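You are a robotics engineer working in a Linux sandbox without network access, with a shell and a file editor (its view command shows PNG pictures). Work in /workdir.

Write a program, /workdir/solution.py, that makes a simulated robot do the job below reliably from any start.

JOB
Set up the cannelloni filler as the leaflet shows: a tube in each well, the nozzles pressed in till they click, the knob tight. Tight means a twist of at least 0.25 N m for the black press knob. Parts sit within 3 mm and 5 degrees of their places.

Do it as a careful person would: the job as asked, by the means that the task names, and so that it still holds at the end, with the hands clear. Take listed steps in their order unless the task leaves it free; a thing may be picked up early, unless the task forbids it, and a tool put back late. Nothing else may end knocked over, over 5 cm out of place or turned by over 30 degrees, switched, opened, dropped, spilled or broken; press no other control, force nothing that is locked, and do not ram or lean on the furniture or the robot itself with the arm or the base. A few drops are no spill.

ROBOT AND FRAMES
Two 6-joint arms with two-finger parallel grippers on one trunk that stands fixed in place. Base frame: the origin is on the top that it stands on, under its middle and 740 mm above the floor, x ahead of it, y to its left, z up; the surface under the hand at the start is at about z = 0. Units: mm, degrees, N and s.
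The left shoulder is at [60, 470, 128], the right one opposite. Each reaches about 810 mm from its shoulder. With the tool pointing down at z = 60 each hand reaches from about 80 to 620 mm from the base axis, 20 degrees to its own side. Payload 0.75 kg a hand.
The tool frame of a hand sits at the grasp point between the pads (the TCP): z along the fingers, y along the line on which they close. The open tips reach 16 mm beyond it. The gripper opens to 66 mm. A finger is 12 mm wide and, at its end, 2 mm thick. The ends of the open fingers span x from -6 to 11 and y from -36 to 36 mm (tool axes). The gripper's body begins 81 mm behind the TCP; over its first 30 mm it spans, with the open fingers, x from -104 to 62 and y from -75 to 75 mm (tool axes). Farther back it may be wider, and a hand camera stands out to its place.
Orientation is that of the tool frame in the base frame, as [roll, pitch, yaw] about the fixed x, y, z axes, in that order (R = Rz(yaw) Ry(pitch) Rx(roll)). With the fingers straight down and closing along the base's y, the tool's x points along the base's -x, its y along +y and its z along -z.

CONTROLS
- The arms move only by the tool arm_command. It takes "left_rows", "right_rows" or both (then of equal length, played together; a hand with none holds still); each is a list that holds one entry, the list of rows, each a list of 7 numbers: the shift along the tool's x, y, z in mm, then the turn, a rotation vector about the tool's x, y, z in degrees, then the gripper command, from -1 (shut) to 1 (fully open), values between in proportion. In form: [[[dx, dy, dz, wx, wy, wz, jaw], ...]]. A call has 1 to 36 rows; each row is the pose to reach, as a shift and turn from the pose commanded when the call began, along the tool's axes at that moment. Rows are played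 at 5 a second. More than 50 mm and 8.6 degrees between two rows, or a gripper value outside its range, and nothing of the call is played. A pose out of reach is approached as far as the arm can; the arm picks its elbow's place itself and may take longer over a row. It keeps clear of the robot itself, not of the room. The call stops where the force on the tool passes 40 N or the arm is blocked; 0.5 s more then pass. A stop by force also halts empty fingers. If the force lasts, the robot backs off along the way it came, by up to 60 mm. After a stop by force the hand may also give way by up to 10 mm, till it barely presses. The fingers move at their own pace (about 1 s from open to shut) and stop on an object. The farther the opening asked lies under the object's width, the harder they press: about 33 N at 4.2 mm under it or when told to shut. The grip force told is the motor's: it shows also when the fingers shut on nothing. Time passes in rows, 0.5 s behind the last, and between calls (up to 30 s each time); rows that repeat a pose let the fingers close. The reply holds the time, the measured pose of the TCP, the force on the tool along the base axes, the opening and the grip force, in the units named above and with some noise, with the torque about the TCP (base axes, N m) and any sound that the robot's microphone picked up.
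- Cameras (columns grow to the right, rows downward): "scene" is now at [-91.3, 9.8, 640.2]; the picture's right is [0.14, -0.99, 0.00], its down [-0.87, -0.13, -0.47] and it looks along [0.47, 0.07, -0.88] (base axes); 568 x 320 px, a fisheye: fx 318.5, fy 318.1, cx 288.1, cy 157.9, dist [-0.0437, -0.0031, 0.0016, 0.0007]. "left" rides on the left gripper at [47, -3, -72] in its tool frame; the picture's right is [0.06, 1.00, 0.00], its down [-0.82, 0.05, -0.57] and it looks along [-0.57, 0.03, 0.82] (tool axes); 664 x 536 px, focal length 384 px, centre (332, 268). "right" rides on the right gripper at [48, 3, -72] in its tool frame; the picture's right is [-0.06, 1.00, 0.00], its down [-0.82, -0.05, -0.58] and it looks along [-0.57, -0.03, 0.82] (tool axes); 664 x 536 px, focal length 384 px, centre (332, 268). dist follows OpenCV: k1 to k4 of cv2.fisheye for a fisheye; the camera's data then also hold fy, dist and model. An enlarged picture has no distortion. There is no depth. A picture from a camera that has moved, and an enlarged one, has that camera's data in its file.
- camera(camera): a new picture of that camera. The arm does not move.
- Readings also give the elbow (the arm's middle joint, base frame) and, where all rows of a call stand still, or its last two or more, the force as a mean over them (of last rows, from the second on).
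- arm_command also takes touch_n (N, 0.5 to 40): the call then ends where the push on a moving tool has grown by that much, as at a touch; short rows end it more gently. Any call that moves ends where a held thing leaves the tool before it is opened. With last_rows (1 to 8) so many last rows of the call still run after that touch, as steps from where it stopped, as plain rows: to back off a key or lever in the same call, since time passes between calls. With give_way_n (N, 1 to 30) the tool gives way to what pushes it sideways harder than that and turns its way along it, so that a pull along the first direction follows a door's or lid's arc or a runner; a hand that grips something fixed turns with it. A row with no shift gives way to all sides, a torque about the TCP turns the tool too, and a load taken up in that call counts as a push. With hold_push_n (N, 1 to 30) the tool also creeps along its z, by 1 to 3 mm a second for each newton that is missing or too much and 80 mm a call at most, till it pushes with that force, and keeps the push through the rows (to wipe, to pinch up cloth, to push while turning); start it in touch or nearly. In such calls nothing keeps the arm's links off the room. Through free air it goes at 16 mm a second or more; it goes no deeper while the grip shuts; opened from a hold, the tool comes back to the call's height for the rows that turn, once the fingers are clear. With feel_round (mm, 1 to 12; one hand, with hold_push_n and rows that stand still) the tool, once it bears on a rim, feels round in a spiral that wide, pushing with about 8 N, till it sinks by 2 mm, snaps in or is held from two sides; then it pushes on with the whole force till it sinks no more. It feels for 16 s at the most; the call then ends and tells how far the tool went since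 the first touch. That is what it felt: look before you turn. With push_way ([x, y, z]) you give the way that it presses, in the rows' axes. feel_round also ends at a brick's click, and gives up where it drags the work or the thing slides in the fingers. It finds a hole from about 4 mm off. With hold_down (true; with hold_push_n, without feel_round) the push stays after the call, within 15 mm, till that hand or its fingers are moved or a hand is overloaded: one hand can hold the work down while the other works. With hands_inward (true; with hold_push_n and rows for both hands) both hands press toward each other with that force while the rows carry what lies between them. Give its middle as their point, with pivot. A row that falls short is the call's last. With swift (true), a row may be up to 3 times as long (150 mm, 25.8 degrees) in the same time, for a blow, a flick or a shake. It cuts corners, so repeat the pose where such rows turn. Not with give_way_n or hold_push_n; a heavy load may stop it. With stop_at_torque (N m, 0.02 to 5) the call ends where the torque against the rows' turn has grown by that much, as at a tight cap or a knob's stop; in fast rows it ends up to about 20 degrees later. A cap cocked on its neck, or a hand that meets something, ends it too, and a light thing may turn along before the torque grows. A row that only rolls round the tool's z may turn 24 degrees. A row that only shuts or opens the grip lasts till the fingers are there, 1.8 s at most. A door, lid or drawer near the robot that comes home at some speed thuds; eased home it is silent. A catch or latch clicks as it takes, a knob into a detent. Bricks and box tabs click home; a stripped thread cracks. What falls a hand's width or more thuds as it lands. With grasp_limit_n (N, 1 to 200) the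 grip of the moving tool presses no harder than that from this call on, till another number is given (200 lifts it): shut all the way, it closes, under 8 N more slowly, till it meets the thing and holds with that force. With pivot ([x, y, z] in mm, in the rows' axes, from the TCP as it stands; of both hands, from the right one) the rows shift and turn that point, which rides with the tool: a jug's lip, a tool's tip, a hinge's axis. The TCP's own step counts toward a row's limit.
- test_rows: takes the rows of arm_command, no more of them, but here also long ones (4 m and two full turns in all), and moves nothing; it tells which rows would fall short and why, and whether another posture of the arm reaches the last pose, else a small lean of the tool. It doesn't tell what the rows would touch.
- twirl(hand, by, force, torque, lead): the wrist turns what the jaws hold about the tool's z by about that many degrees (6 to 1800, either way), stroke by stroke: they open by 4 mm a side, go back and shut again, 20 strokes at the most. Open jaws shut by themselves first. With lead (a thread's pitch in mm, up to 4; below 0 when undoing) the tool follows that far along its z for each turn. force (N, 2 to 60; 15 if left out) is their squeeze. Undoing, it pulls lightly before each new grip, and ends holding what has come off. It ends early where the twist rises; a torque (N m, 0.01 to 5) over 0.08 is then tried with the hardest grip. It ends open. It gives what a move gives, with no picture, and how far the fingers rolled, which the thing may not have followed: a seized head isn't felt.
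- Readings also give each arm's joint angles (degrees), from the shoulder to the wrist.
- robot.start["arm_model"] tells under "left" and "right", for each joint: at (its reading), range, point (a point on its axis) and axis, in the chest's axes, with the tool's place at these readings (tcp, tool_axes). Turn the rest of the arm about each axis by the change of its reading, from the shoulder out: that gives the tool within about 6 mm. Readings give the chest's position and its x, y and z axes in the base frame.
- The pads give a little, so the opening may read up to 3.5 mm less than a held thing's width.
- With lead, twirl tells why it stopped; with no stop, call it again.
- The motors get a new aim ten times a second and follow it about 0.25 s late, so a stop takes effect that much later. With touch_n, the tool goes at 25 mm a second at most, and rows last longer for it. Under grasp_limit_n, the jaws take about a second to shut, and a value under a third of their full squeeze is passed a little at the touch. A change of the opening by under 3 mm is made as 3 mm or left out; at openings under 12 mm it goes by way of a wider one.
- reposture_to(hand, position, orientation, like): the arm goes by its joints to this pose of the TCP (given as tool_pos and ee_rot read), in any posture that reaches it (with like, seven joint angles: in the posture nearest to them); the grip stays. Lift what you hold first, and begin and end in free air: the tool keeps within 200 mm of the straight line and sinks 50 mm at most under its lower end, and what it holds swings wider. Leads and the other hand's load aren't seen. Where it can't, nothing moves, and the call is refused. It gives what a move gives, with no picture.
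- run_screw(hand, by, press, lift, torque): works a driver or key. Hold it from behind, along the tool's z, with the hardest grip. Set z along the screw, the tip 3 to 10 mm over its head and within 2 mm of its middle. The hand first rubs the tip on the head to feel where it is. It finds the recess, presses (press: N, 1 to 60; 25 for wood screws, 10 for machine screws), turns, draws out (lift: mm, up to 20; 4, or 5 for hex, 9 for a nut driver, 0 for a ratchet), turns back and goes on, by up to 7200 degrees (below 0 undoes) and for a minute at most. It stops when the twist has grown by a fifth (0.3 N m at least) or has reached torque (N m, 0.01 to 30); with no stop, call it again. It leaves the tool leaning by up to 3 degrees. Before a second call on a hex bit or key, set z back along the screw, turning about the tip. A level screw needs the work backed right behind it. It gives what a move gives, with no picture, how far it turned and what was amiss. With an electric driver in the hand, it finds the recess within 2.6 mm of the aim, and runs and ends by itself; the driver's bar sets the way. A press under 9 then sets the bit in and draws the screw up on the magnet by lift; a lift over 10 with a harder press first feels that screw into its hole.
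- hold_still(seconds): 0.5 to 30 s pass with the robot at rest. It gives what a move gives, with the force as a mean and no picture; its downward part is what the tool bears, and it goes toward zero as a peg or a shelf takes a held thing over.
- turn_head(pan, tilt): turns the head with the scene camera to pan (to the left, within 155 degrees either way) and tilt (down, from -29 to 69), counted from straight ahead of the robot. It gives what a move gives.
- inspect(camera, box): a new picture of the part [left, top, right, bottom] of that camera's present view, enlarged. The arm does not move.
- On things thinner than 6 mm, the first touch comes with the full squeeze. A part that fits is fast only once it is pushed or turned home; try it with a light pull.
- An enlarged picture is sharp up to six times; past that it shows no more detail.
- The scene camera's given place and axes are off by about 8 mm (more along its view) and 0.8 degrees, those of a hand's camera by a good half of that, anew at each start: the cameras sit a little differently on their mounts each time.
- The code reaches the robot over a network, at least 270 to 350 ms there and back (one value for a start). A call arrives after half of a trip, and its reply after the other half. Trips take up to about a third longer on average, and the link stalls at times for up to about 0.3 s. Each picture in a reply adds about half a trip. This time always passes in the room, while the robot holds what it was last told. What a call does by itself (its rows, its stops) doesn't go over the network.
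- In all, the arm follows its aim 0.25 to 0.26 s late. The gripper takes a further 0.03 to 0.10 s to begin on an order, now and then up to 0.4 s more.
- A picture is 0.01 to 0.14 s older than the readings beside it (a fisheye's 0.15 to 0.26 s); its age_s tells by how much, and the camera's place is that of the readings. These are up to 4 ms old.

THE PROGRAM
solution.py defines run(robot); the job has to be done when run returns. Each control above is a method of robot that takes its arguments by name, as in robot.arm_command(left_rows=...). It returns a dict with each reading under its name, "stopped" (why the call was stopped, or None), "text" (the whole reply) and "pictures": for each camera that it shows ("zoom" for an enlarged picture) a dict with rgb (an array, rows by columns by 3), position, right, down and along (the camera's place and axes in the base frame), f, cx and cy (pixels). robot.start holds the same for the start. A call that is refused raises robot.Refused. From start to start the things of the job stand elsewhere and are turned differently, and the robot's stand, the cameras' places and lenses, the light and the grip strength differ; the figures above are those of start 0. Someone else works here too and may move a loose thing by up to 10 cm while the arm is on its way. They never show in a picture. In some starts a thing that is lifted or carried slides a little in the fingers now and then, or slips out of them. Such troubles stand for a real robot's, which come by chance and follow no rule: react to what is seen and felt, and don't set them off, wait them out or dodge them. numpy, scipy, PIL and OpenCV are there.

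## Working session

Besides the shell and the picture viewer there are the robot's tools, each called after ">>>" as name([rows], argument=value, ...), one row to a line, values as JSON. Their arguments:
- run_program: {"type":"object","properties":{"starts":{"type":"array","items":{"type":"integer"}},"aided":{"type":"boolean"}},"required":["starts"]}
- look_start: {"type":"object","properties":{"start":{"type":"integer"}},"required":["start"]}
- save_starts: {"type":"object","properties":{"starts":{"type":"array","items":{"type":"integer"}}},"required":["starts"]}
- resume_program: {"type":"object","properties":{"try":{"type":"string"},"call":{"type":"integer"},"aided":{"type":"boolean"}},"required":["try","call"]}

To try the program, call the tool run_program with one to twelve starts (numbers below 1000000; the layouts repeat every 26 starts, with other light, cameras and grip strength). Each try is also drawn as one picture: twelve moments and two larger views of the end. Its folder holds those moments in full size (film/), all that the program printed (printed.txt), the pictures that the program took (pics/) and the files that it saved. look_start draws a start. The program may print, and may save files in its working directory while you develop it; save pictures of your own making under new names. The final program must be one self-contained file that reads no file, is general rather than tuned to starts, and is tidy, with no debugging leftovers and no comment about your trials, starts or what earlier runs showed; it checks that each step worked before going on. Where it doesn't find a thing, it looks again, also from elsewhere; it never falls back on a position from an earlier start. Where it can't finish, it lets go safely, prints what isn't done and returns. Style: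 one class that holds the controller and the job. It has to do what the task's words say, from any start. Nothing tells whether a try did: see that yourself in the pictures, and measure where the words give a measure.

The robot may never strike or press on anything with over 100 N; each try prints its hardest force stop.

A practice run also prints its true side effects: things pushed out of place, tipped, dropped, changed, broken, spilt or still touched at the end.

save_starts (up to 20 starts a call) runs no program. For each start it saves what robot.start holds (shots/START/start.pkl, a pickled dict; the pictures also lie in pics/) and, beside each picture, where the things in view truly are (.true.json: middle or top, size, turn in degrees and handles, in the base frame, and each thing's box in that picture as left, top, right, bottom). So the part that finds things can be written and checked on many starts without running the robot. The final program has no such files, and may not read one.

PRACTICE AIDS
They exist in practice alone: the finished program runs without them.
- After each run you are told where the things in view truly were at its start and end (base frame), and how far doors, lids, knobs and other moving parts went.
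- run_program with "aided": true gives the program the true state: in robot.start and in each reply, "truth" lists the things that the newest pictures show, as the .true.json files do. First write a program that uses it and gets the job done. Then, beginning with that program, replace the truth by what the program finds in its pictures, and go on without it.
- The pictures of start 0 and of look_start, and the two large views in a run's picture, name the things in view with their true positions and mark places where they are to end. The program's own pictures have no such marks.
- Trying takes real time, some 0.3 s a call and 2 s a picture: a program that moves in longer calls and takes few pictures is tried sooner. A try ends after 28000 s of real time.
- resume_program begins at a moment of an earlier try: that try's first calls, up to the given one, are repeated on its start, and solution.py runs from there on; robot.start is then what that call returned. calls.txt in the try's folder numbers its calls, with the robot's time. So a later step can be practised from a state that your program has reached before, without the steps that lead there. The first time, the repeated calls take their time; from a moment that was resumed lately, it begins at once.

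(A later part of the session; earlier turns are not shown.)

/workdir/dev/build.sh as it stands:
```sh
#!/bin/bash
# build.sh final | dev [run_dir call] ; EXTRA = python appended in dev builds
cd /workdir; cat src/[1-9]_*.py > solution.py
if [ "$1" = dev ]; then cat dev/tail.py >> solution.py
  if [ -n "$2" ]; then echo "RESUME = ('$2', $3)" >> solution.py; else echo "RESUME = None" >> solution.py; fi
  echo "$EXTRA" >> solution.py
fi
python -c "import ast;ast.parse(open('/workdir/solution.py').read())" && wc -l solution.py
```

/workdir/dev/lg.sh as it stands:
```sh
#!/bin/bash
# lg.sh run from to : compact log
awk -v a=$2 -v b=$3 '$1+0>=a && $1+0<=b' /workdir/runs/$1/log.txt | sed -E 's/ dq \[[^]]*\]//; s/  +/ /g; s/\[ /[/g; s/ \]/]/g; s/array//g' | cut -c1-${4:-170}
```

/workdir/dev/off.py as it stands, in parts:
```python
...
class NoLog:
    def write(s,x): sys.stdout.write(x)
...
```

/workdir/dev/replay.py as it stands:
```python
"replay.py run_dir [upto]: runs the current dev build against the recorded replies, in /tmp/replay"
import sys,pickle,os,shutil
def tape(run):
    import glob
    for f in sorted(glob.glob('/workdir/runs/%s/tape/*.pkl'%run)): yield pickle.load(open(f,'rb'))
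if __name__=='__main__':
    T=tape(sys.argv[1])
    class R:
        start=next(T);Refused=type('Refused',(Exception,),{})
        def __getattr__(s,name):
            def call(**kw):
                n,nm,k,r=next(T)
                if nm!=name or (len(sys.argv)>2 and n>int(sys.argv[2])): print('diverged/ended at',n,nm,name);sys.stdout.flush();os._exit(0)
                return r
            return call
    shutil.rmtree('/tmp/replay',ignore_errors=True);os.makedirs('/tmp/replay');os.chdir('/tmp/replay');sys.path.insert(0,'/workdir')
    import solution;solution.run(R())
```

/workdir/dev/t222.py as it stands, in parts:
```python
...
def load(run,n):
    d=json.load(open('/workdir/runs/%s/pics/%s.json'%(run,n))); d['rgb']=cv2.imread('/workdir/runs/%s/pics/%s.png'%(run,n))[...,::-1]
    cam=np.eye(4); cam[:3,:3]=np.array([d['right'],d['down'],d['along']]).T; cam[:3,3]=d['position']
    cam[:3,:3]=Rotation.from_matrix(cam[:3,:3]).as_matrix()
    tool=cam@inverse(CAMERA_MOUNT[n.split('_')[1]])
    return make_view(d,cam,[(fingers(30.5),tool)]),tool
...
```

```bash
cd /workdir; cat dev/yaw.py; grep -n "ADVANCE barrel\|ADVANCE piston\|ADVANCE knob\|ADVANCE tight" runs/069_start1032/log.txt; n=$(grep "ADVANCE barrel" runs/069_start1032/log.txt | tail -1 | awk '{print $1}'); bash dev/lg.sh 069_start1032 $((n+8)) $((n+85)) 130
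```

```text
"yaw.py run...: the disc's true skew over a run"
import sys,re; sys.path.insert(0,'/workdir/dev')
from replay import tape
for run in sys.argv[1:]:
    adv={int(l.split()[0]):l.split()[2] for l in open('/workdir/runs/%s/log.txt'%run) if ' ADVANCE ' in l}
    t=tape(run); s=next(t); base=None; out=[]; last=None
    off=min(adv) if min(adv)>0 else 0
    for e in t:
        for x in e[3].get('truth') or []:
            if 'base' in x['name'] or 'stand' in x['name']: base=x['yaw']
            if 'disc' in x['name'] and 120<x['centre'][2]<127: last=x['yaw']
        if e[0] in adv and last is not None: out.append('%s:%d'%(adv[e[0]][:3],(last-(base or 0)+30)%60-30))
    print(run,base,' '.join(out),'end',last is not None and (last-(base or 0)+30)%60-30)
455:371 ADVANCE barrel cpu 64 wall 853
537:431 ADVANCE piston cpu 68 wall 1046
558:450 ADVANCE knob cpu 69 wall 1083
580:468 ADVANCE tightening cpu 70 wall 1123
379 lift/glide r 6 pad [288.2 -427.7 64.6] err [-0.9 -1.5 -0.8] F [0.6 1.1 -5.7] w 1.8 33.4
380 fit measure_grip barrel share 0.56 n 15 [-0.4 0. -1.1 -0.6 0.3 -0.2]
380 fit measure_grip barrel share 0.63 n 17 [0.1 -0. -1.8 -0.7 0.2 -0.5]
380 fit measure_grip barrel share 0.57 n 16 [0.5 -0.4 -8.2 -0.9 0.7 -0.6]
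382 travel/cross r 39 pad [338. -54.3 248.6] err [-0.1 1. -1.6] F [6.9 12.6 4.8] w 1.8 32.9
383 fit measure_grip barrel share 0.74 n 20 [-0.1 0. 0.2 0.1 -0.4 0.]
383 fit measure_grip barrel share 0.64 n 21 [-2.3 0.5 -1.3 -0.8 0.6 -1.]
383 fit measure_grip barrel share 0.72 n 21 [-0.3 -0.2 -4.7 -0.2 0.3 -0.2]
383 fit measure_disc disc share 0.94 n 340 [-1.3 -0.2 0.2 0.1 0.1 -0.1]
384 put/glide r 11 pad [338.8 -56.6 167.9] err [0.8 -0.7 1.2] F [4.2 8. 1.7] w 1.8 32.9
385 settle/nudge r 3 pad [338. -57.6 166.7] err [0.3 -1.5 0.1] F [1. 0.2 2.6] w 1.8 32.8
386 settle/nudge r 3 pad [338.8 -56. 167.1] err [1.4 0.2 0.5] F [-4.7 -8.6 -2.3] w 1.8 32.7
387 settle/nudge r 3 pad [338.3 -56. 166.6] err [0.8 0.1 -0.5] F [7.3 8.2 1.3] w 1.8 33.1
388 settle/nudge r 3 pad [337.8 -56.4 166.8] err [0.5 -0.2 0.2] F [6.3 9. 0.2] w 1.8 32.6
389 lower/nudge r 6 pad [339.2 -56. 164.4] err [1.7 -0.4 9.9] F [2.2 0.1 11.] w 1.8 33.2
390 lower/wiggle r 22 pad [340. -55.3 161.3] err [2.5 0.3 6.8] F [-3. -7.5 3.1] w 2.0 33.0
391 put/glide r 12 pad [336.4 -56.9 244.6] err [-1.6 -1. -1.2] F [-5.6 -9.2 -6.1] w 1.8 32.7
392 fit measure_grip barrel share 0.62 n 18 [0.1 0.1 -0.2 -0.3 0.5 -0.]
392 fit measure_grip barrel share 0.66 n 19 [0.2 0.2 -0.2 -0.4 0.3 -0.2]
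392 fit measure_grip barrel share 0.69 n 20 [-0.3 0.4 0.8 -0.6 0.3 -0.4]
392 fit measure_disc disc share 0.94 n 338 [-1.4 -0.1 0. 0. 0. -0.8]
393 put/glide r 11 pad [335.1 -51.8 174.1] err [-1.5 4.3 7.8] F [5.1 9. 5.7] w 1.8 33.0
394 settle/nudge r 5 pad [332.8 -53.1 170.1] err [-3.8 3.2 4.2] F [0.6 2.6 14.6] w 2.0 32.5
395 settle/nudge r 4 pad [333. -53.6 169.6] err [-3.5 2.9 3.8] F [-1.7 2.2 13.9] w 2.0 32.9
396 settle/nudge r 4 pad [338.6 -58.1 157.4] err [2. -1.5 -7.9] F [-2.3 0.6 5.4] w 2.0 32.8
397 settle/nudge r 5 pad [337.5 -58.1 158.3] err [1.7 -1.2 -6.9] F [5.3 10.9 0.1] w 2.0 33.0
398 settle/nudge r 4 pad [337.1 -58.4 162.] err [1.6 -1.3 -3.1] F [3. 7.7 -4.1] w 1.8 32.6
399 settle/nudge r 3 pad [336.9 -58.5 166.4] err [1.4 -1.4 1.1] F [2.4 4.9 -5.7] w 1.8 33.0
400 settle/nudge r 3 pad [336.9 -57.9 166.4] err [1.3 -1.1 0.] F [-0.9 -3.4 -3.7] w 1.8 33.3
401 settle/nudge r 3 pad [336.4 -57.7 167.1] err [0.5 -1. 0.7] F [-2.1 -4.4 -5.3] w 1.8 32.8
402 lower/nudge r 6 pad [337.8 -56.1 162.] err [1.5 -0. 8.5] F [-1.4 -2.5 3.6] w 1.8 32.6
403 lower/wiggle r 22 pad [337.4 -57.2 159.1] err [1.1 -1.2 5.5] F [-3.1 -6. -2.6] w 2.0 33.1
404 put/glide r 12 pad [334.3 -59.5 246.7] err [-2.3 -3.4 1.3] F [-5.3 -9.1 -6.4] w 1.8 32.7
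405 fit measure_grip barrel share 0.73 n 22 [-0.4 -0.1 -0.2 0.1 0.3 -0.1]
405 fit measure_grip barrel share 0.46 n 13 [0.6 0.2 -0.8 -1. 0.4 -0.6]
405 fit measure_grip barrel share 0.73 n 19 [2.2 -0.1 -3.1 -1.2 0.6 -0.7]
405 fit measure_disc disc share 0.95 n 349 [-1.9 0.1 -0. 0.1 0. 3.8]
406 put/glide r 11 pad [341. -54.1 165.9] err [1.1 0.7 -0.1] F [0.3 2.1 2.2] w 1.8 33.1
407 settle/nudge r 3 pad [339.8 -54. 165.8] err [0.1 1.2 -0.2] F [6.8 10.1 0.2] w 1.8 33.6
408 settle/nudge r 3 pad [339.1 -54.5 165.7] err [-1. 0.6 -0.1] F [6.4 10.6 0.5] w 1.8 32.5
409 settle/nudge r 3 pad [338.5 -54.7 165.5] err [-1.2 0.6 0.2] F [6.5 11.6 1.6] w 1.8 33.5
410 settle/nudge r 3 pad [338.6 -54.8 165.5] err [-1. 0.6 0.] F [5.4 11. 1.3] w 1.8 32.3
411 settle/nudge r 3 pad [339.5 -55.3 165.3] err [-0.2 0.2 -0.2] F [6.2 11.2 0.7] w 1.8 32.7
412 lower/nudge r 6 pad [340.9 -55.2 161.4] err [0.8 -0.5 8.3] F [-2.4 -2.5 5.8] w 2.0 33.2
413 lower/wiggle r 23 pad [343.8 -55.7 158.4] err [3.7 -0.9 5.3] F [-3.5 -4.1 -0.3] w 1.8 32.9
414 put/glide r 12 pad [343. -59.1 244.7] err [3.1 -4.3 -0.4] F [-6.8 -9.4 -6.3] w 1.8 32.7
415 fit measure_grip barrel share 0.57 n 17 [-0.6 0.3 0.8 -0.5 0.4 -0.2]
415 fit measure_grip barrel share 0.73 n 22 [-1.4 0.7 2.8 -0.5 0.6 -0.7]
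415 fit measure_grip barrel share 0.74 n 23 [-1.8 0.8 3.2 -0.6 0.6 -0.5]
415 fit measure_disc disc share 0.92 n 337 [-1.9 -0.4 0. 0. 0.1 -2.4]
416 put/glide r 11 pad [339.9 -54.9 172.1] err [-0.4 1.4 2.5] F [4.5 6.6 0.7] w 1.8 33.0
417 settle/nudge r 3 pad [340.5 -56.8 167.5] err [0.6 -0.2 -2.4] F [6. 8.2 1.3] w 1.8 32.9
418 settle/nudge r 3 pad [340. -57.2 167.3] err [0.2 -0.5 -1.9] F [2.3 3.8 -2.9] w 1.8 33.2
419 lower/nudge r 5 pad [339.7 -54.2 164.] err [-0.6 1.7 6.7] F [-1.2 -2.3 0.3] w 1.8 33.2
420 lower/wiggle r 22 pad [341.3 -55. 160.5] err [1. 0.9 3.3] F [-5.5 -8.2 -3.7] w 1.8 33.1
421 lower/nudge r 3 pad [341.3 -54.9 160.5] err [1. 1. 3.3] F [-5.1 -8.5 -3.8] w 1.8 33.3
422 fit measure_grip barrel share 0.95 n 19 [-0.3 0.1 0.5 -0. -0.2 -0.1]
423 fit measure_disc disc share 0.96 n 87 [-1.4 -0.3 -0.4 0. -0. -1.]
423 skew -1.9
423 skew -1.9
424 square/glide r 6 pad [343.1 -54.2 160.5] err [-0.4 -0.3 1.] F [-4.6 -6.7 -1.9] w 1.8 33.0
425 fit measure_disc disc share 0.93 n 83 [-1.3 -0.1 -0.4 0.1 0. 0.5]
425 skew -1.4
425 skew -1.4
426 square/glide r 5 pad [345. -52.2 160.1] err [0.4 1.3 0.6] F [-0.6 -0.4 -0.3] w 1.8 33.3
427 fit measure_disc disc share 0.91 n 77 [-1. -0.2 -0.5 0.1 0. 0.4]
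427 skew -1.0
428 let_go/set_jaws r 3 pad [345.1 -52. 160.1] err [0.5 1.5 0.6] F [1.3 1.3 1.] w 12.8 0.0
429 let_go/glide r 7 pad [339.2 -57.7 203.5] err [-0.4 -1.2 -0.6] F [0.1 2. -3.5] w 12.8 0.2
430 travel/cross r 6 pad [294.6 -21.1 282.4] err [0.6 -1. -1.] F [1.4 3.2 -0.7] w 66.1 0.0
431 fit measure_disc disc share 0.97 n 296 [-1. -0.7 -0.2 0.1 -0.1 0.2]
431 skew -0.8
431 fit check barrel share 0.86 n 124 [0. -0.6 0.8 0.8 -0.2 0.]
431 ADVANCE piston cpu 68 wall 1046
431 PLAN piston 0.2s ('right', ([411.8, -218.9, 0.4]), 'tilt 25', 'cost 9.2', 'slot', ([0., 0., 140.]))
432 travel/cross r 17 pad [400.9 -207.9 74.9] err [3.7 -1.2 2.8] F [0.8 0.6 2.5] w 48.1 0.1
433 fit refit piston share 1.00 n 112 [-1.5 0.5 0. -0. 0.1 -0.]
434 pick/glide r 4 pad [400.5 -209.6 54.1] err [-1.4 1.7 -0.9] F [0.6 0.7 3.4] w 48.1 0.0
435 pick/glide r 6 pad [409.2 -218.7 31.4] err [-1.1 -0.3 0.] F [-0.2 1.4 2.9] w 48.1 0.1
436 settle/nudge r 3 pad [410.1 -218.4 30.3] err [-0.2 -0. -1.1] F [-2.9 -3.3 0.4] w 48.1 0.1
437 pick/set_jaws r 3 pad [410.4 -218.4 30.8] err [0.3 -0. 0.4] F [-4.4 -4.7 0.2] w 29.3 33.4
438 lift/glide r 6 pad [408.2 -220.5 52.9] err [-1.9 -2.1 -2.4] F [0.3 1. -5.7] w 29.3 32.8
439 fit measure_grip piston share 1.00 n 96 [-0.6 0.2 0.8 -0. -0.1 -0.]
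441 travel/cross r 43 pad [317. 9.8 243.] err [0.6 -0.8 -1.3] F [0.3 -0.1 1.5] w 29.3 33.5
442 fit measure_grip piston share 0.96 n 92 [-0. 0. 0. -0. 0. -0.]
442 fit measure_anchor base share 0.00 n 0 [0. 0. 0. 0. 0. 0.]
443 put/glide r 3 pad [316.1 11. 237.8] err [-0.4 0.4 2.5] F [6.3 7.9 2.3] w 29.3 33.5
444 lower/nudge r 6 pad [317.3 10.7 220.9] err [0.1 -0.7 -1.4] F [0.9 0.8 2.4] w 29.3 33.7
445 lower/glide r 9 pad [316.3 10.4 192.6] err [-0.2 -0.2 -3.4] F [7.3 10.1 1.7] w 29.3 32.8
446 lower/glide r 7 pad [316.9 10.8 171.1] err [0.4 0.2 1.3] F [3.2 3.1 10.3] w 29.3 32.7
447 fit measure_grip piston share 0.99 n 72 [-0. 0. -0. 0.4 -0.7 0.2]
448 let_go/set_jaws r 3 pad [315.3 10.2 168.1] err [-1.1 -0.4 -1.7] F [0.8 1.2 2.7] w 39.6 0.0
449 let_go/glide r 7 pad [318.9 -9.6 207.8] err [0.5 -1.2 -2.8] F [1.5 1.3 -3.6] w 39.6 0.1
450 fit check piston share 1.00 n 115 [-0.7 0.7 -0.1 -0.2 -0.3 0.]
450 ADVANCE knob cpu 69 wall 1083
450 PLAN knob 0.1s ('right', ([475.7, -354.1, -2.5]), 'tilt 10', 'cost 8.4', 'slot', ([0., 0., 47.]))
451 travel/cross r 14 pad [479.8 -363.2 53.7] err [1. -2.5 -0.1] F [1.1 0.5 3.8] w 55.6 0.0
452 fit refit knob share 0.91 n 103 [-2.6 -1.7 1.5 0.5 0.5 0.4]
452 fit refit knob share 0.72 n 97 [-2.6 -1.8 6.5 -0.1 0.3 0.6]
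453 pick/glide r 4 pad [475.2 -358.1 38.] err [0.1 1.8 1.4] F [1.1 -0.4 3.3] w 55.6 0.0
454 pick/glide r 6 pad [473.4 -356.5 12.1] err [0.3 -0.8 1.] F [0.9 -0.3 2.7] w 55.6 0.0
455 pick/set_jaws r 3 pad [473.7 -355.7 10.9] err [0.3 0.9 -1.2] F [4.7 0.1 9.] w 37.6 33.0
456 lift/glide r 6 pad [471.3 -356. 33.5] err [-2.1 0.6 -3.5] F [-0.3 -0.6 -5.] w 37.6 32.9
```

```bash
cd /workdir; cat > dev/probe2.py <<'E'
import pickle, glob
RUN, FIRST = '069_start1032', 431
def run(robot):
    last = None
    for f in sorted(glob.glob('/workdir/runs/%s/tape/*.pkl' % RUN))[FIRST + 1:]:
        n, name, kw, old = pickle.load(open(f, 'rb'))
        if name in ('camera', 'inspect'): continue
        r = getattr(robot, name)(**kw)
        T = {t['name'].split()[-1]: t for t in robot.camera(camera='scene').get('truth') or []}
        now = ' '.join('%s %s %s' % (k, T[k]['centre'], T[k]['yaw']) for k in ('disc', 'barrel', 'piston', 'knob', 'foot') if k in T)
        open('probe.txt', 'a').write('%d %s F %s T %s %s\n' % (n, now, r['right_ft_force'], r['right_wrist_torque'][2], (r['stopped'] or '')[:20]))
        if bool(r['stopped']) != bool(old['stopped']): break
E
cp dev/probe2.py solution.py;  bash dev/lg.sh 069_start1032 457 575 130 | grep -v "fit measure_knob"
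```

```text
457 fit measure_grip knob share 0.78 n 79 [-0.5 0.2 0.4 0.1 0.4 0.2]
458 travel/cross r 20 pad [317.6 14. 221.8] err [1. 3.4 -3.5] F [-0.3 -0.1 -0.3] w 37.6 32.6
459 fit measure_grip knob share 0.77 n 78 [-0. 0. -0. 0. 0.2 0.1]
459 fit measure_anchor piston share 0.98 n 44 [-0.7 0.5 0.4 0. 0. 0.]
460 put/glide r 9 pad [316.7 7.3 219.1] err [0. -2.5 2.3] F [8.4 13.8 5.2] w 37.6 32.4
461 settle/nudge r 8 pad [317.2 8.7 218.9] err [0.5 -1.1 2.1] F [-7. -10.9 -5.4] w 37.6 33.3
462 settle/nudge r 8 pad [316.3 10.6 218.2] err [-0.3 0.7 1.4] F [0.5 0.2 2.1] w 37.6 32.9
463 lower/nudge r 11 pad [316.9 9.6 199.6] err [0.1 -0.5 -4.2] F [-4.6 -7.4 -5.1] w 37.6 32.4
464 lower/nudge r 9 pad [316.9 9.7 199.5] err [0. -0.6 1.2] F [-2.4 -3.3 4.] w 37.6 32.7
465 fit measure_grip knob share 0.77 n 73 [-0. 0.1 0.2 0.1 1.5 0.1]
466 let_go/set_jaws r 3 pad [316.7 9.2 195.1] err [-0.2 -1.1 -3.1] F [-4.3 -5.9 -1.7] w 48.6 0.1
467 let_go/glide r 16 pad [314.1 2.1 238.5] err [-1.7 -0.2 -0.6] F [-2.6 -4.1 -1.4] w 48.6 0.0
468 fit check knob share 0.88 n 91 [0.9 1.3 0.2 0.1 -0.2 0.1]
468 ADVANCE tightening cpu 70 wall 1123
469 park/cross r 23 pad [374.1 -419.6 286.9] err [1.9 -1.3 -0.2] F [6.2 1.7 3.8] w 48.6 0.1
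470 travel/cross l 21 pad [316.3 37.9 213.4] err [0.2 0. -0.6] F [-4.9 11.1 -5.3] w 56.3 0.0
472 tighten/glide l 13 pad [315.4 9.3 198.9] err [-0.4 0.8 1.1] F [-6.7 12.4 -6.2] w 56.3 0.0
473 tighten/relax l 2 pad [316.1 8.7 196.9] err [0.7 -0.6 -2.] F [6.4 -11.4 5.6] w 56.3 0.1
474 stroke/set_jaws l 3 pad [315.1 9.2 196.3] err [-0.3 -0.1 -2.6] F [-2.3 4. -0.4] w 39.1 10.2
475 stroke/nudge l 8 pad [315.1 9.1 196.2] err [-0.3 -0.2 -1.7] F [-5.8 9.9 0.2] w 38.9 10.4
476 roll/roll l 22 pad [314.6 11.4 194.4] err [0.5 -2.6 -3.5] F [6.8 -13.4 10.2] w 38.3 10.2
476 >> roll 150 q3 30.7 q6 0.7 tilt 0.3 T 0.05
477 roll/roll l 22 pad [317.2 9.2 193.9] err [-0.3 -1.4 -4.] F [-6.7 10.6 -0.7] w 38.3 10.3
477 >> roll 150 q3 30.4 q6 -149.3 tilt 0.7 T 0.07
478 stroke/relax l 2 pad [317.2 9.1 193.9] err [0. -0.1 0.] F [-3.1 4.7 0.5] w 38.3 9.6
479 stroke/set_jaws l 3 pad [317.6 8.9 194.8] err [0.3 -0.3 0.9] F [-3.2 7.8 -4.3] w 56.3 0.0
480 roll/roll l 8 pad [313.4 12.1 197.2] err [-0.3 -0.4 3.2] F [-1.1 2.7 -0.7] w 56.3 0.0
480 >> roll -150 q3 29.7 q6 -0.1 tilt 0.4 T -0.02
481 roll/roll l 8 pad [314.9 7.6 200.4] err [-0.2 -0.3 6.5] F [3.6 -4.5 3.2] w 56.3 0.1
481 >> roll -150 q3 28.8 q6 149.8 tilt 0.4 T 0.0
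483 tighten/glide l 8 pad [314.4 6.7 195.9] err [-1.3 -1.9 -0.9] F [0.5 0.4 -3.9] w 56.3 0.1
484 settle/nudge l 8 pad [315.9 7.9 196.8] err [0.1 -0.8 0.9] F [7.6 -15.3 5.1] w 56.3 0.1
485 tighten/relax l 2 pad [316. 8.4 197.7] err [0.1 0.5 0.9] F [-3. 7.5 -4.1] w 56.3 0.1
486 stroke/set_jaws l 3 pad [315.6 7.3 199.3] err [-0.3 -0.5 2.5] F [-4.8 10.6 -2.2] w 41.0 9.4
487 stroke/nudge l 8 pad [315.7 7.3 199.2] err [-0.2 -0.6 3.4] F [-4.1 7. 3.1] w 41.0 10.1
488 roll/roll l 22 pad [314.2 12.4 198.] err [-0.4 -0.1 2.2] F [-1.3 2.9 2.6] w 40.9 10.0
488 >> roll 150 q3 31.4 q6 0.6 tilt 0.2 T 0.06
489 roll/roll l 22 pad [318.1 8.5 197.1] err [0. -0.6 1.3] F [2.6 -4.4 7.5] w 40.9 9.7
489 >> roll 150 q3 30.4 q6 -149.6 tilt 0.1 T 0.09
490 stroke/relax l 2 pad [318.1 8.5 197.1] err [-0. -0.1 0.] F [1.4 -0.8 0.2] w 40.9 10.1
491 stroke/set_jaws l 3 pad [318.1 8.5 198.2] err [0. -0.1 1.1] F [-4.5 9.1 -4.8] w 55.8 0.1
492 roll/roll l 8 pad [314.5 11.4 199.] err [-0.1 -0.5 1.9] F [5.1 -8. 3.7] w 55.8 0.0
492 >> roll -150 q3 29.4 q6 0.2 tilt 0.2 T 0.03
493 roll/roll l 8 pad [316. 5.7 193.6] err [0.1 -1.5 -3.5] F [7.8 -13.4 5.] w 55.8 0.2
493 >> roll -150 q3 29.9 q6 149.6 tilt 0.3 T -0.01
495 tighten/glide l 8 pad [314.9 6.3 196.4] err [-0.6 -2.2 0.1] F [8.5 -14.9 5.1] w 55.8 0.1
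496 settle/nudge l 8 pad [314.1 8.8 196.2] err [-1.5 0.3 -0.3] F [7.8 -16. 5.1] w 55.8 0.0
497 tighten/relax l 2 pad [314.2 9.3 197.4] err [0.1 0.5 1.3] F [-1.6 2.4 -1.4] w 55.8 0.1
498 stroke/set_jaws l 3 pad [315.4 9.9 203.2] err [1.3 1.1 7.1] F [4.7 -9.4 12.] w 40.9 9.3
499 stroke/nudge l 8 pad [315.7 9.8 199.2] err [1.6 1. 4.1] F [0.3 1.6 7.] w 40.7 9.7
500 roll/roll l 22 pad [315. 10.8 193.5] err [2.2 -2.7 -1.7] F [8.1 -14.9 10.7] w 38.2 10.0
500 >> roll 150 q3 31.9 q6 1.0 tilt 0.3 T 0.07
501 roll/roll l 22 pad [316.5 9.3 192.7] err [0.3 -0.8 -2.5] F [3.4 -7.3 10.4] w 38.2 9.6
501 >> roll 150 q3 31.1 q6 -149.2 tilt 0.8 T 0.07
502 stroke/relax l 2 pad [316.4 9.4 192.7] err [-0.1 0.1 0.] F [-4.7 8.1 -0.6] w 38.2 9.6
503 stroke/set_jaws l 3 pad [316.4 9.4 192.7] err [-0.1 0.2 0.] F [-3.5 7.5 -4.2] w 56.2 0.0
504 roll/roll l 8 pad [312.6 11.8 193.9] err [-0.5 -0.8 1.1] F [-0.3 1.9 -2.] w 56.2 0.1
504 >> roll -150 q3 30.9 q6 0.1 tilt 0.6 T 0.02
505 roll/roll l 8 pad [314.4 6.9 190.] err [0. -1.1 -2.7] F [6.9 -11.8 3.8] w 56.2 0.0
505 >> roll -150 q3 31.2 q6 149.8 tilt 0.9 T 0.0
507 tighten/glide l 8 pad [313.8 7. 195.6] err [-1.4 -1.9 0.3] F [7.7 -14.5 4.4] w 56.2 0.0
508 settle/nudge l 8 pad [315.4 8.8 195.6] err [0.1 -0.1 0.] F [5.8 -10.9 3.] w 56.2 0.0
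509 tighten/relax l 2 pad [315.7 9.4 198.3] err [0.3 0.6 2.7] F [-5.2 7.9 -4.] w 56.2 0.0
510 stroke/set_jaws l 3 pad [315.4 9.2 199.1] err [0. 0.4 3.4] F [1.9 -1. 0.5] w 41.0 9.8
511 stroke/nudge l 8 pad [315.4 9.1 198.7] err [0. 0.2 4.1] F [-5.2 9.2 0.2] w 41.0 10.2
512 roll/roll l 22 pad [314.7 11. 196.1] err [0.7 -2.5 1.5] F [7. -11.6 13.2] w 41.2 10.2
512 >> roll 150 q3 32.6 q6 0.9 tilt 0.7 T 0.04
513 roll/roll l 22 pad [316.9 9.3 195.1] err [-0.7 -0.9 0.5] F [5.2 -9.6 11.9] w 41.0 9.2
513 >> roll 150 q3 32.6 q6 -149.1 tilt 0.1 T 0.08
514 stroke/relax l 2 pad [316.8 9.3 195.1] err [-0.1 0. -0.] F [5.5 -9.4 5.7] w 41.0 9.9
515 stroke/set_jaws l 3 pad [316.3 9. 194.9] err [-0.5 -0.3 -0.2] F [-1.3 2.6 -2.] w 56.0 0.1
516 roll/roll l 8 pad [313.2 11.6 198.2] err [-0.2 -1. 3.1] F [3.8 -5.9 4.1] w 56.0 0.1
516 >> roll -150 q3 32.2 q6 0.1 tilt 0.5 T -0.04
517 roll/roll l 8 pad [313.6 7.9 200.9] err [-1.1 -0. 5.8] F [-0.1 -1.1 1.4] w 56.0 0.0
517 >> roll -150 q3 31.7 q6 149.7 tilt 0.5 T 0.01
519 tighten/glide l 8 pad [315.9 8. 192.4] err [0.4 -0.9 -1.] F [7.3 -16.3 4.7] w 56.0 0.0
520 tighten/relax l 2 pad [316.1 8.5 192.3] err [0.2 0.4 -0.1] F [-0.7 2. -1.2] w 56.0 0.1
521 stroke/set_jaws l 3 pad [315.2 7.5 197.] err [-0.8 -0.6 4.6] F [-1.3 3. -0.9] w 40.7 9.6
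522 stroke/nudge l 8 pad [315.4 6.9 195.6] err [-0.6 -1.2 4.2] F [-5.2 9.4 1.] w 40.1 10.1
523 roll/roll l 22 pad [313.4 13.8 189.6] err [-1.2 1.1 -1.8] F [0.3 -1.1 7.1] w 38.3 9.5
523 >> roll 150 q3 34.2 q6 0.6 tilt 0.6 T 0.07
524 roll/roll l 22 pad [319.1 8. 188.9] err [1.1 -1.3 -2.5] F [0.2 0.5 0.4] w 38.3 9.4
524 >> roll 150 q3 33.5 q6 -149.3 tilt 0.4 T 0.07
525 stroke/relax l 2 pad [319. 8.1 188.9] err [-0.1 0.1 0.] F [-6.6 13.2 -5.5] w 38.3 9.4
526 stroke/set_jaws l 3 pad [319.1 8.1 189.] err [-0.1 0. 0.1] F [-0.4 1.6 -2.5] w 56.3 0.0
527 roll/roll l 8 pad [316. 10.4 189.1] err [0.4 -0.9 0.2] F [6.3 -10.5 4.3] w 56.3 0.1
527 >> roll -150 q3 33.3 q6 0.1 tilt 0.5 T 0.03
528 roll/roll l 8 pad [316.5 6.2 190.8] err [-0.5 -0.5 1.9] F [0.5 0.3 -0.8] w 56.3 0.0
528 >> roll -150 q3 32.9 q6 149.9 tilt 0.4 T 0.05
530 tighten/glide l 8 pad [313.9 8.4 192.6] err [-1.5 -0.4 -0.1] F [8. -14.9 4.9] w 56.3 0.1
531 settle/nudge l 8 pad [315.7 8. 192.2] err [0.3 -0.8 -0.4] F [-1.1 1.1 0.6] w 56.3 0.0
532 tighten/relax l 2 pad [316.4 6.9 191.3] err [0.7 -1. -0.9] F [3.7 -4.5 0.8] w 56.3 0.2
533 stroke/set_jaws l 3 pad [315.6 7. 194.2] err [-0.1 -1. 2.] F [4.9 -8.8 8.3] w 40.9 9.8
534 stroke/nudge l 8 pad [315.6 6.9 193.7] err [-0.1 -1. 2.5] F [-4.8 8.6 0.6] w 40.7 9.5
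535 roll/roll l 22 pad [313.5 12.9 191.9] err [-0.8 0.3 0.7] F [0.6 -1. 6.2] w 40.3 9.7
535 >> roll 150 q3 32.7 q6 0.7 tilt 0.5 T 0.03
536 roll/roll l 22 pad [318.6 8.6 191.] err [0.7 -0.6 -0.2] F [4.8 -10.8 12.] w 40.3 9.4
536 >> roll 150 q3 32.9 q6 -149.1 tilt 0.1 T 0.03
537 stroke/relax l 2 pad [318.5 8.6 191.1] err [-0.1 0. 0.1] F [4.7 -7.9 4.8] w 40.3 9.8
538 stroke/set_jaws l 3 pad [318.2 8.2 191.1] err [-0.4 -0.4 0.1] F [6.3 -9.5 4.1] w 56.3 0.0
539 roll/roll l 8 pad [314.3 10.8 193.8] err [-0.7 -1.1 2.7] F [1.4 -2.5 2.3] w 56.3 0.0
539 >> roll -150 q3 32.1 q6 0.3 tilt 0.3 T -0.01
540 roll/roll l 8 pad [315.6 7.1 195.8] err [-0.8 -0.2 4.8] F [-5.4 9.2 -4.2] w 56.3 0.1
540 >> roll -150 q3 31.5 q6 149.7 tilt 0.2 T 0.02
542 tighten/glide l 8 pad [315.7 7. 191.4] err [0.1 -1.9 0.] F [8.1 -15.3 5.1] w 56.3 0.1
543 settle/nudge l 8 pad [314.5 9.1 190.7] err [-1.1 0.3 -0.7] F [7.7 -15.6 4.8] w 56.3 0.1
544 tighten/relax l 2 pad [314.6 9.6 190.] err [0.1 0.4 -0.7] F [1.8 -2.1 0.] w 56.3 0.0
545 stroke/set_jaws l 3 pad [315.5 9.7 194.2] err [1. 0.5 3.5] F [-0.3 2. -0.1] w 41.0 9.8
546 stroke/nudge l 8 pad [315.5 9.7 194.2] err [1. 0.6 4.4] F [-4.4 10.1 0.1] w 41.0 10.0
547 roll/roll l 22 pad [315.4 9.9 189.1] err [2.2 -3.9 -0.7] F [8.6 -14. 10.7] w 38.2 9.6
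547 >> roll 150 q3 34.1 q6 0.8 tilt 0.6 T 0.01
548 roll/roll l 22 pad [315.8 10. 188.1] err [-0.9 -0.5 -1.6] F [-2.4 1.8 0.4] w 38.2 9.9
548 >> roll 150 q3 35.1 q6 -149.3 tilt 0.5 T 0.07
549 stroke/relax l 2 pad [315.7 10.1 188.1] err [-0.1 0.1 0.] F [-4.7 10.1 -3.9] w 38.2 9.6
550 stroke/set_jaws l 3 pad [315.8 10.1 188.2] err [0. 0.1 0.1] F [-0.9 2.4 -1.3] w 56.2 0.0
551 roll/roll l 8 pad [312.6 12.6 189.1] err [0.4 -0.7 0.9] F [4.8 -8.5 3.6] w 56.2 0.0
551 >> roll -150 q3 34.8 q6 0.3 tilt 0.4 T 0.02
552 roll/roll l 8 pad [313.2 8.4 193.2] err [-0.4 -0.2 5.1] F [-3.1 7.5 -3.4] w 56.2 0.0
552 >> roll -150 q3 33.8 q6 149.8 tilt 0.3 T 0.0
554 tighten/glide l 8 pad [315.1 6.7 196.1] err [-0.4 -1.8 5.5] F [3.1 -6.9 2.3] w 56.2 0.1
555 settle/nudge l 9 pad [314.2 8.3 184.3] err [-1.3 -0.3 -6.3] F [-0.6 2.8 0.6] w 56.2 0.1
556 settle/nudge l 9 pad [316.3 7.9 194.1] err [0.8 -0.7 3.4] F [3.6 -7.5 -0.1] w 56.2 0.0
557 tighten/relax l 2 pad [316.7 7.9 196.9] err [0.3 -0. 2.9] F [-1.7 2.8 -1.5] w 56.2 0.1
558 stroke/set_jaws l 3 pad [315.5 8.1 200.9] err [-0.8 0.3 6.8] F [-6. 10.6 -0.4] w 40.9 9.8
559 stroke/nudge l 8 pad [315.6 8.2 199.9] err [-0.7 0.3 6.8] F [-0.5 1.7 7.8] w 40.9 9.5
560 TEXT arm_command stopped in row 20 (left hand): the torque grew by the amount asked; the commanded pose is now the measured on
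560 roll/roll l 22 pad [312.1 11.9 193.6] err [0. 0. 0.] F [5. -8.3 4.7] w 39.6 9.4
560 >> roll 150 q3 32.8 q6 23.1 tilt 0.2 T -0.06
561 snug/set_jaws l 3 pad [312.1 12. 193.5] err [-0. 0.1 -0.1] F [5.3 -8.2 8.7] w 38.9 32.7
562 roll/roll l 2 pad [312. 12.1 193.5] err [-0.2 0.1 -0.1] F [-1.2 1. 0.2] w 38.9 32.6
562 >> roll 4 q3 32.9 q6 22.7 tilt 0.2 T 0.25
563 roll/roll l 2 pad [312.1 12.3 193.5] err [-0.2 0.2 -0.1] F [-3.7 6.6 -0.5] w 38.9 32.7
563 >> roll 4 q3 33.0 q6 19.4 tilt 0.2 T 0.37
564 roll/roll l 2 pad [312.3 12.4 193.5] err [-0.1 0.2 -0.1] F [0.8 -4. 2.] w 38.9 32.5
564 >> roll 4 q3 33.0 q6 16.3 tilt 0.2 T 0.44
565 roll/roll l 2 pad [312.4 12.5 193.5] err [-0.1 0.2 -0.1] F [-0.2 -1.9 0.] w 38.9 32.8
565 >> roll 4 q3 32.7 q6 13.1 tilt 0.3 T 0.5
566 stroke/relax l 2 pad [312.4 12.7 193.5] err [-0. 0.1 0.] F [1.2 -2.6 7.2] w 38.9 32.0
567 stroke/set_jaws l 3 pad [312.6 12.6 188.8] err [0.2 0. -4.7] F [3.2 -6.7 2.3] w 55.6 0.0
569 tighten/glide l 13 pad [315.1 11.8 232.9] err [0.6 0.6 -2.] F [-5.9 10. -5.7] w 55.6 0.0
570 park/cross l 15 pad [363.4 420.5 290.2] err [-3.1 -1.3 -0.1] F [7.9 -1.5 3.6] w 55.6 0.1
571 restate left [9.1, -5.4, 0.0, 82.6, 0.1, 103.0, 9.2]
572 park/cross r 3 pad [371.4 -418.5 285.6] err [-0.7 -0.2 -1.5] F [5.8 -0.4 3.] w 48.6 0.0
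573 restate right [8.9, -4.8, 0.0, 82.1, 0.2, 103.4, 9.1]
```

>>> resume_program(try="069_start1032", call=431, aided=true)

```text
start 1032: the program ran to its end; ended at 1330 s after 246 calls; force stops 0; side effects: none; picture: runs/070_start1032/film.png
truly, at the start (base frame, mm): cannelloni tube middle [144.0, 75.0, 45.0], turned 66.0 degrees; cannelloni tube middle [308.0, 171.0, 45.0], turned -110.0 degrees; cannelloni tube middle [204.0, 36.0, 45.0], turned 177.0 degrees; cannelloni tube middle [276.0, 342.0, 45.0], turned -132.0 degrees; cannelloni tube middle [194.0, 331.0, 45.0], turned 106.0 degrees; cannelloni tube middle [334.0, 417.0, 45.0], turned 19.0 degrees; black spacer sleeve middle [498.0, 54.0, 48.0], turned -23.0 degrees; white nozzle disc middle [439.0, 255.0, 15.0], turned -90.0 degrees; clear barrel middle [250.0, -479.0, 28.0], turned 35.0 degrees; blue piston middle [418.0, -220.0, 20.0], turned 180.0 degrees; red nozzle middle [490.0, -108.0, 10.0], turned 27.0 degrees; red nozzle middle [185.0, 173.0, 10.0], turned 135.0 degrees; red nozzle middle [590.0, -331.0, 10.0], turned -48.0 degrees; red nozzle middle [444.0, 126.0, 10.0], turned 88.0 degrees; red nozzle middle [155.0, -229.0, 10.0], turned -92.0 degrees; red nozzle middle [414.0, -365.0, 10.0], turned 13.0 degrees
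truly, at the end (base frame, mm): cannelloni tube middle [326.0, 60.0, 59.0], turned -103.0 degrees; cannelloni tube middle [283.0, -15.0, 59.0], turned -21.0 degrees; cannelloni tube middle [281.0, 35.0, 59.0], turned -100.0 degrees; cannelloni tube middle [324.0, -41.0, 59.0], turned 163.0 degrees; black spacer sleeve middle [325.0, 10.0, 62.0], turned -37.0 degrees; white nozzle disc middle [325.0, 10.0, 125.0], turned -91.0 degrees; clear barrel middle [324.0, 10.0, 145.0], turned -78.0 degrees; blue piston middle [325.0, 11.0, 160.0], turned -46.0 degrees; red nozzle middle [282.0, 35.0, 111.0], turned 158.0 degrees; black press knob middle [325.0, 10.0, 189.0], turned -133.0 degrees; nozzle block middle [265.0, -190.0, 17.0], turned -90.0 degrees
```

```bash
cd /workdir; bash dev/build.sh final; sed -E 's/\.0//g; s/, /,/g' runs/070_start1032/probe.txt | awk '{k=$0; sub(/^[0-9]+ /,"",k); sub(/ F .*/,"",k); if (k!=p) print; p=k}' | cut -c1-190 | head -70; grep -n "skew\|disc" runs/069_start1032/log.txt | sed -n 1,60p | cut -c1-110 | grep measure_disc | awk '{print $1,$2,$NF}' | tr '\n' ';'
```

```text
1896 solution.py
432 disc [325,10,125] -91 barrel [324,10,145] -78 piston [418,-220,20] 180 knob [480,-357,10] -87 F [-1.6,0.6,1.7] T -05 
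438 disc [325,10,125] -91 barrel [324,10,145] -78 piston [416,-221,42] 180 knob [480,-357,10] -87 F [1.3,0.7,-6.5] T 08 
440 disc [325,10,125] -91 barrel [324,10,145] -78 piston [395,-126,326] 84 knob [480,-357,10] -87 F [-4.5,-6.9,-7.2] T 04 
441 disc [325,10,125] -91 barrel [324,10,145] -78 piston [325,11,230] -45 knob [480,-357,10] -87 foot [325,10,99] -90 F [1.9,1.9,2.3] T 08 
443 disc [325,10,125] -91 barrel [324,10,145] -78 piston [324,12,222] -45 knob [480,-357,10] -87 foot [325,10,99] -90 F [8.1,11.4,1.9] T 06 
444 disc [325,10,125] -91 barrel [324,10,145] -78 piston [325,11,210] -45 knob [480,-357,10] -87 foot [325,10,99] -90 F [0.1,0.8,1.3] T 01 
445 disc [325,10,125] -91 barrel [324,10,145] -78 piston [324,11,181] -45 knob [480,-357,10] -87 foot [325,10,99] -90 F [6.6,10.3,1.5] T 03 
446 disc [325,10,125] -91 barrel [324,10,145] -78 piston [325,11,160] -45 knob [480,-357,10] -87 foot [325,10,99] -90 F [2.9,2.3,9.6] T 08 
451 disc [325,10,125] -91 barrel [324,10,145] -78 piston [325,11,160] -45 knob [480,-357,10] -87 F [0.3,-0.2,2.3] T 02 
456 disc [325,10,125] -91 barrel [324,10,145] -78 piston [325,11,160] -45 knob [479,-357,32] -88 F [0.9,-0.1,-4.5] T -02 
458 disc [325,10,125] -91 barrel [324,10,145] -78 piston [325,11,160] -45 knob [325,11,223] -117 foot [325,10,99] -90 F [-5.8,-10.5,-5.7] T 03 
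460 disc [325,10,125] -91 barrel [324,10,145] -78 piston [325,11,160] -45 knob [325,6,216] -117 foot [325,10,99] -90 F [8.6,14.9,4.7] T 01 
461 disc [325,10,125] -91 barrel [324,10,145] -78 piston [325,11,160] -45 knob [325,9,216] -117 foot [325,10,99] -90 F [-7,-10.5,-5.1] T -02 
462 disc [325,10,125] -91 barrel [324,10,145] -78 piston [325,11,160] -45 knob [324,10,215] -117 foot [325,10,99] -90 F [-4.1,-7,-2.1] T 01 
463 disc [325,10,125] -91 barrel [324,10,145] -78 piston [325,11,160] -45 knob [325,10,200] -117 foot [325,10,99] -90 F [-0.2,-1.9,0.1] T -03 
464 disc [325,10,125] -91 barrel [324,10,145] -78 piston [325,11,160] -45 knob [325,10,197] -117 foot [325,10,99] -90 F [-1.6,-1.4,4] T -03 
466 disc [325,10,125] -91 barrel [324,10,145] -78 piston [325,10,160] -45 knob [325,10,197] -117 foot [325,10,99] -90 F [3.9,7.4,3.9] T -02 
469 disc [325,10,125] -91 barrel [324,10,145] -78 piston [325,10,160] -45 knob [325,10,197] -117 F [7.3,1.5,3.4] T 01 
470 disc [325,10,125] -91 barrel [324,10,145] -78 piston [325,10,160] -45 knob [325,10,197] -117 foot [325,10,99] -90 F [6.9,0.1,3.4] T -01 
476 disc [325,10,125] -91 barrel [324,10,145] -78 piston [325,11,160] -45 knob [325,10,196] 98 foot [325,10,99] -90 F [5.8,1.1,3.3] T -03 
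477 disc [325,10,125] -91 barrel [324,10,145] -78 piston [325,11,160] -45 knob [325,10,196] -51 foot [325,10,99] -90 F [6.8,1.5,3.9] T 03 
488 disc [325,10,125] -91 barrel [324,10,145] -78 piston [325,11,160] -45 knob [325,10,195] 158 foot [325,10,99] -90 F [6.3,2.4,4.2] T -03 
489 disc [325,10,125] -91 barrel [324,10,145] -78 piston [325,11,160] -45 knob [325,10,195] 8 foot [325,10,99] -90 F [7.2,0.8,3.5] T -01 
498 disc [325,10,125] -91 barrel [324,10,145] -78 piston [325,11,160] -45 knob [325,10,195] 9 foot [325,10,99] -90 F [5.4,0,3.6] T -04 
500 disc [325,10,125] -91 barrel [324,10,145] -78 piston [325,11,160] -45 knob [325,10,194] -127 foot [325,10,99] -90 F [6.4,0.7,4.1] T -03 
501 disc [325,10,125] -91 barrel [324,10,145] -78 piston [325,11,160] -45 knob [325,10,194] 84 foot [325,10,99] -90 F [5.8,0.4,3.2] T 01 
512 disc [325,10,125] -91 barrel [324,10,145] -78 piston [325,11,160] -45 knob [325,10,193] -66 foot [325,10,99] -90 F [6.3,1.2,3.7] T -02 
513 disc [325,10,125] -91 barrel [324,10,145] -78 piston [325,11,160] -45 knob [325,10,193] 145 foot [325,10,99] -90 F [6.2,1.4,4.5] T 01 
523 disc [325,10,125] -91 barrel [324,10,145] -78 piston [325,11,160] -45 knob [325,10,192] 9 foot [325,10,99] -90 F [6.6,0.9,4.8] T 03 
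524 disc [325,10,125] -91 barrel [324,10,145] -78 piston [325,11,160] -45 knob [325,10,192] -141 foot [325,10,99] -90 F [6,2.1,3.6] T 0 
533 disc [325,10,125] -91 barrel [324,10,145] -78 piston [325,11,160] -45 knob [325,10,192] -140 foot [325,10,99] -90 F [6,1.4,3.4] T 0 
535 disc [325,10,125] -91 barrel [324,10,145] -78 piston [325,11,160] -45 knob [325,10,191] 70 foot [325,10,99] -90 F [6.2,0.7,3.8] T -01 
536 disc [325,10,125] -91 barrel [324,10,145] -78 piston [325,11,160] -45 knob [325,10,191] -81 foot [325,10,99] -90 F [6.1,0.9,4] T 0 
545 disc [325,10,125] -91 barrel [324,10,145] -78 piston [325,11,160] -45 knob [325,10,191] -80 foot [325,10,99] -90 F [5.1,0.9,3.7] T 0 
547 disc [325,10,125] -91 barrel [324,10,145] -78 piston [325,11,160] -45 knob [325,10,190] 144 foot [325,10,99] -90 F [5.1,1.2,3.4] T 0 
548 disc [325,10,125] -91 barrel [324,10,145] -78 piston [325,11,160] -45 knob [325,10,190] -6 foot [325,10,99] -90 F [5.7,0,3.6] T -02 
559 disc [325,10,125] -91 barrel [324,10,145] -78 piston [325,11,160] -45 knob [325,10,190] -11 foot [325,10,99] -90 F [6.5,1.1,3.3] T -01 
560 disc [325,10,125] -91 barrel [324,10,145] -78 piston [325,11,160] -45 knob [325,10,189] -122 foot [325,10,99] -90 F [-0.6,0.1,-0.4] T 01 stopped in row 17 (l
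562 disc [325,10,125] -91 barrel [324,10,145] -78 piston [325,11,160] -45 knob [325,10,189] -124 foot [325,10,99] -90 F [-0.1,-0.2,0.1] T 02 
563 disc [325,10,125] -91 barrel [324,10,145] -78 piston [325,11,160] -45 knob [325,10,189] -127 foot [325,10,99] -90 F [0.3,0.6,-1] T 0 
564 disc [325,10,125] -91 barrel [324,10,145] -78 piston [325,11,160] -45 knob [325,10,189] -130 foot [325,10,99] -90 F [-0.1,0.9,-0.6] T 01 
565 disc [325,10,125] -91 barrel [324,10,145] -78 piston [325,11,160] -45 knob [325,10,189] -133 foot [325,10,99] -90 F [0,-0.8,0] T 02 
566 disc [325,10,125] -91 barrel [324,10,145] -78 piston [325,11,160] -46 knob [325,10,189] -133 foot [325,10,99] -90 F [0.2,-0.4,-1.2] T 02 
570 disc [325,10,125] -91 barrel [324,10,145] -78 piston [325,11,160] -46 knob [325,10,189] -133 F [-0.4,-1,0.1] T 01 
281:230 fit ];295:241 fit 1.7];308:253 fit -0.2];323:265 fit -1.4];337:276 fit 0.1];350:286 fit -0.6];364:296 fit -0.1];379:308 fit 1.4];396:323 fit -0.3];411:335 fit -1.1];441:361 fit 0.3];454:371 fit -1.4];472:383 fit -0.1];484:392 fit -0.8];500:405 fit 3.8];513:415 fit -2.4];521:423 fit ];525:425 fit 0.5];529:427 fit 0.4];534:431 fit 0.2];
```

```bash
cd /workdir && ls && ls dev && ls runs 2>/dev/null | tail -30; wc -l solution.py src/*
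```

```text
dev
pics
runs
shots
solution.py
src
start0
v
__pycache__
barcases.py
barrels.py
bartest.py
base.pkl
basemargin.py
basemargin2.py
build.sh
calib.py
cases.py
casts.py
drift.py
drift2.py
ed.py
edgeon.py
ev.sh
exp_leaf.py
exp_settle.py
extra_fake.py
extra_pop.py
extra_pry.py
final_v1.py
final_v2.py
final_v3.py
fing.py
fingall.pkl
fingall.py
fingcfg.py
fingfit.py
fingruns.py
fish.py
fitk.py
geo.py
gripcases.py
heads.py
kin.py
lg.sh
masks.py
off.py
ov.py
prep.py
probe.py
probe2.py
replay.py
rises.py
sheet.py
show.py
skews.py
slides.py
sliptest.py
snap.py
src_v2
src_v3
stiff.py
stray.py
sv.py
t.py
t2.py
t21.py
t222.py
t24.py
t50.py
t50b.py
t50c.py
t50d.py
t82.py
t83.py
tail.py
tails.py
tk.py
tr2.py
track.py
util.py
v5.pkl
wall.py
wall2.py
windup.py
yaw.py
065_start219
065_start220
065_start222
065_start223
066_start224
066_start225
066_start226
066_start227
066_start228
066_start229
066_start230
066_start231
066_start232
066_start233
066_start234
066_start235
067_start235
069_start1003
069_start1024
069_start1029
069_start1032
069_start1058
069_start1064
069_start1089
069_start1092
069_start1093
069_start1108
069_start1109
069_start235
070_start1032
  1896 solution.py
   314 src/1_geometry.py
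   305 src/2_vision.py
   331 src/3_arm.py
   305 src/4_see.py
   641 src/5_job.py
  3792 total
```

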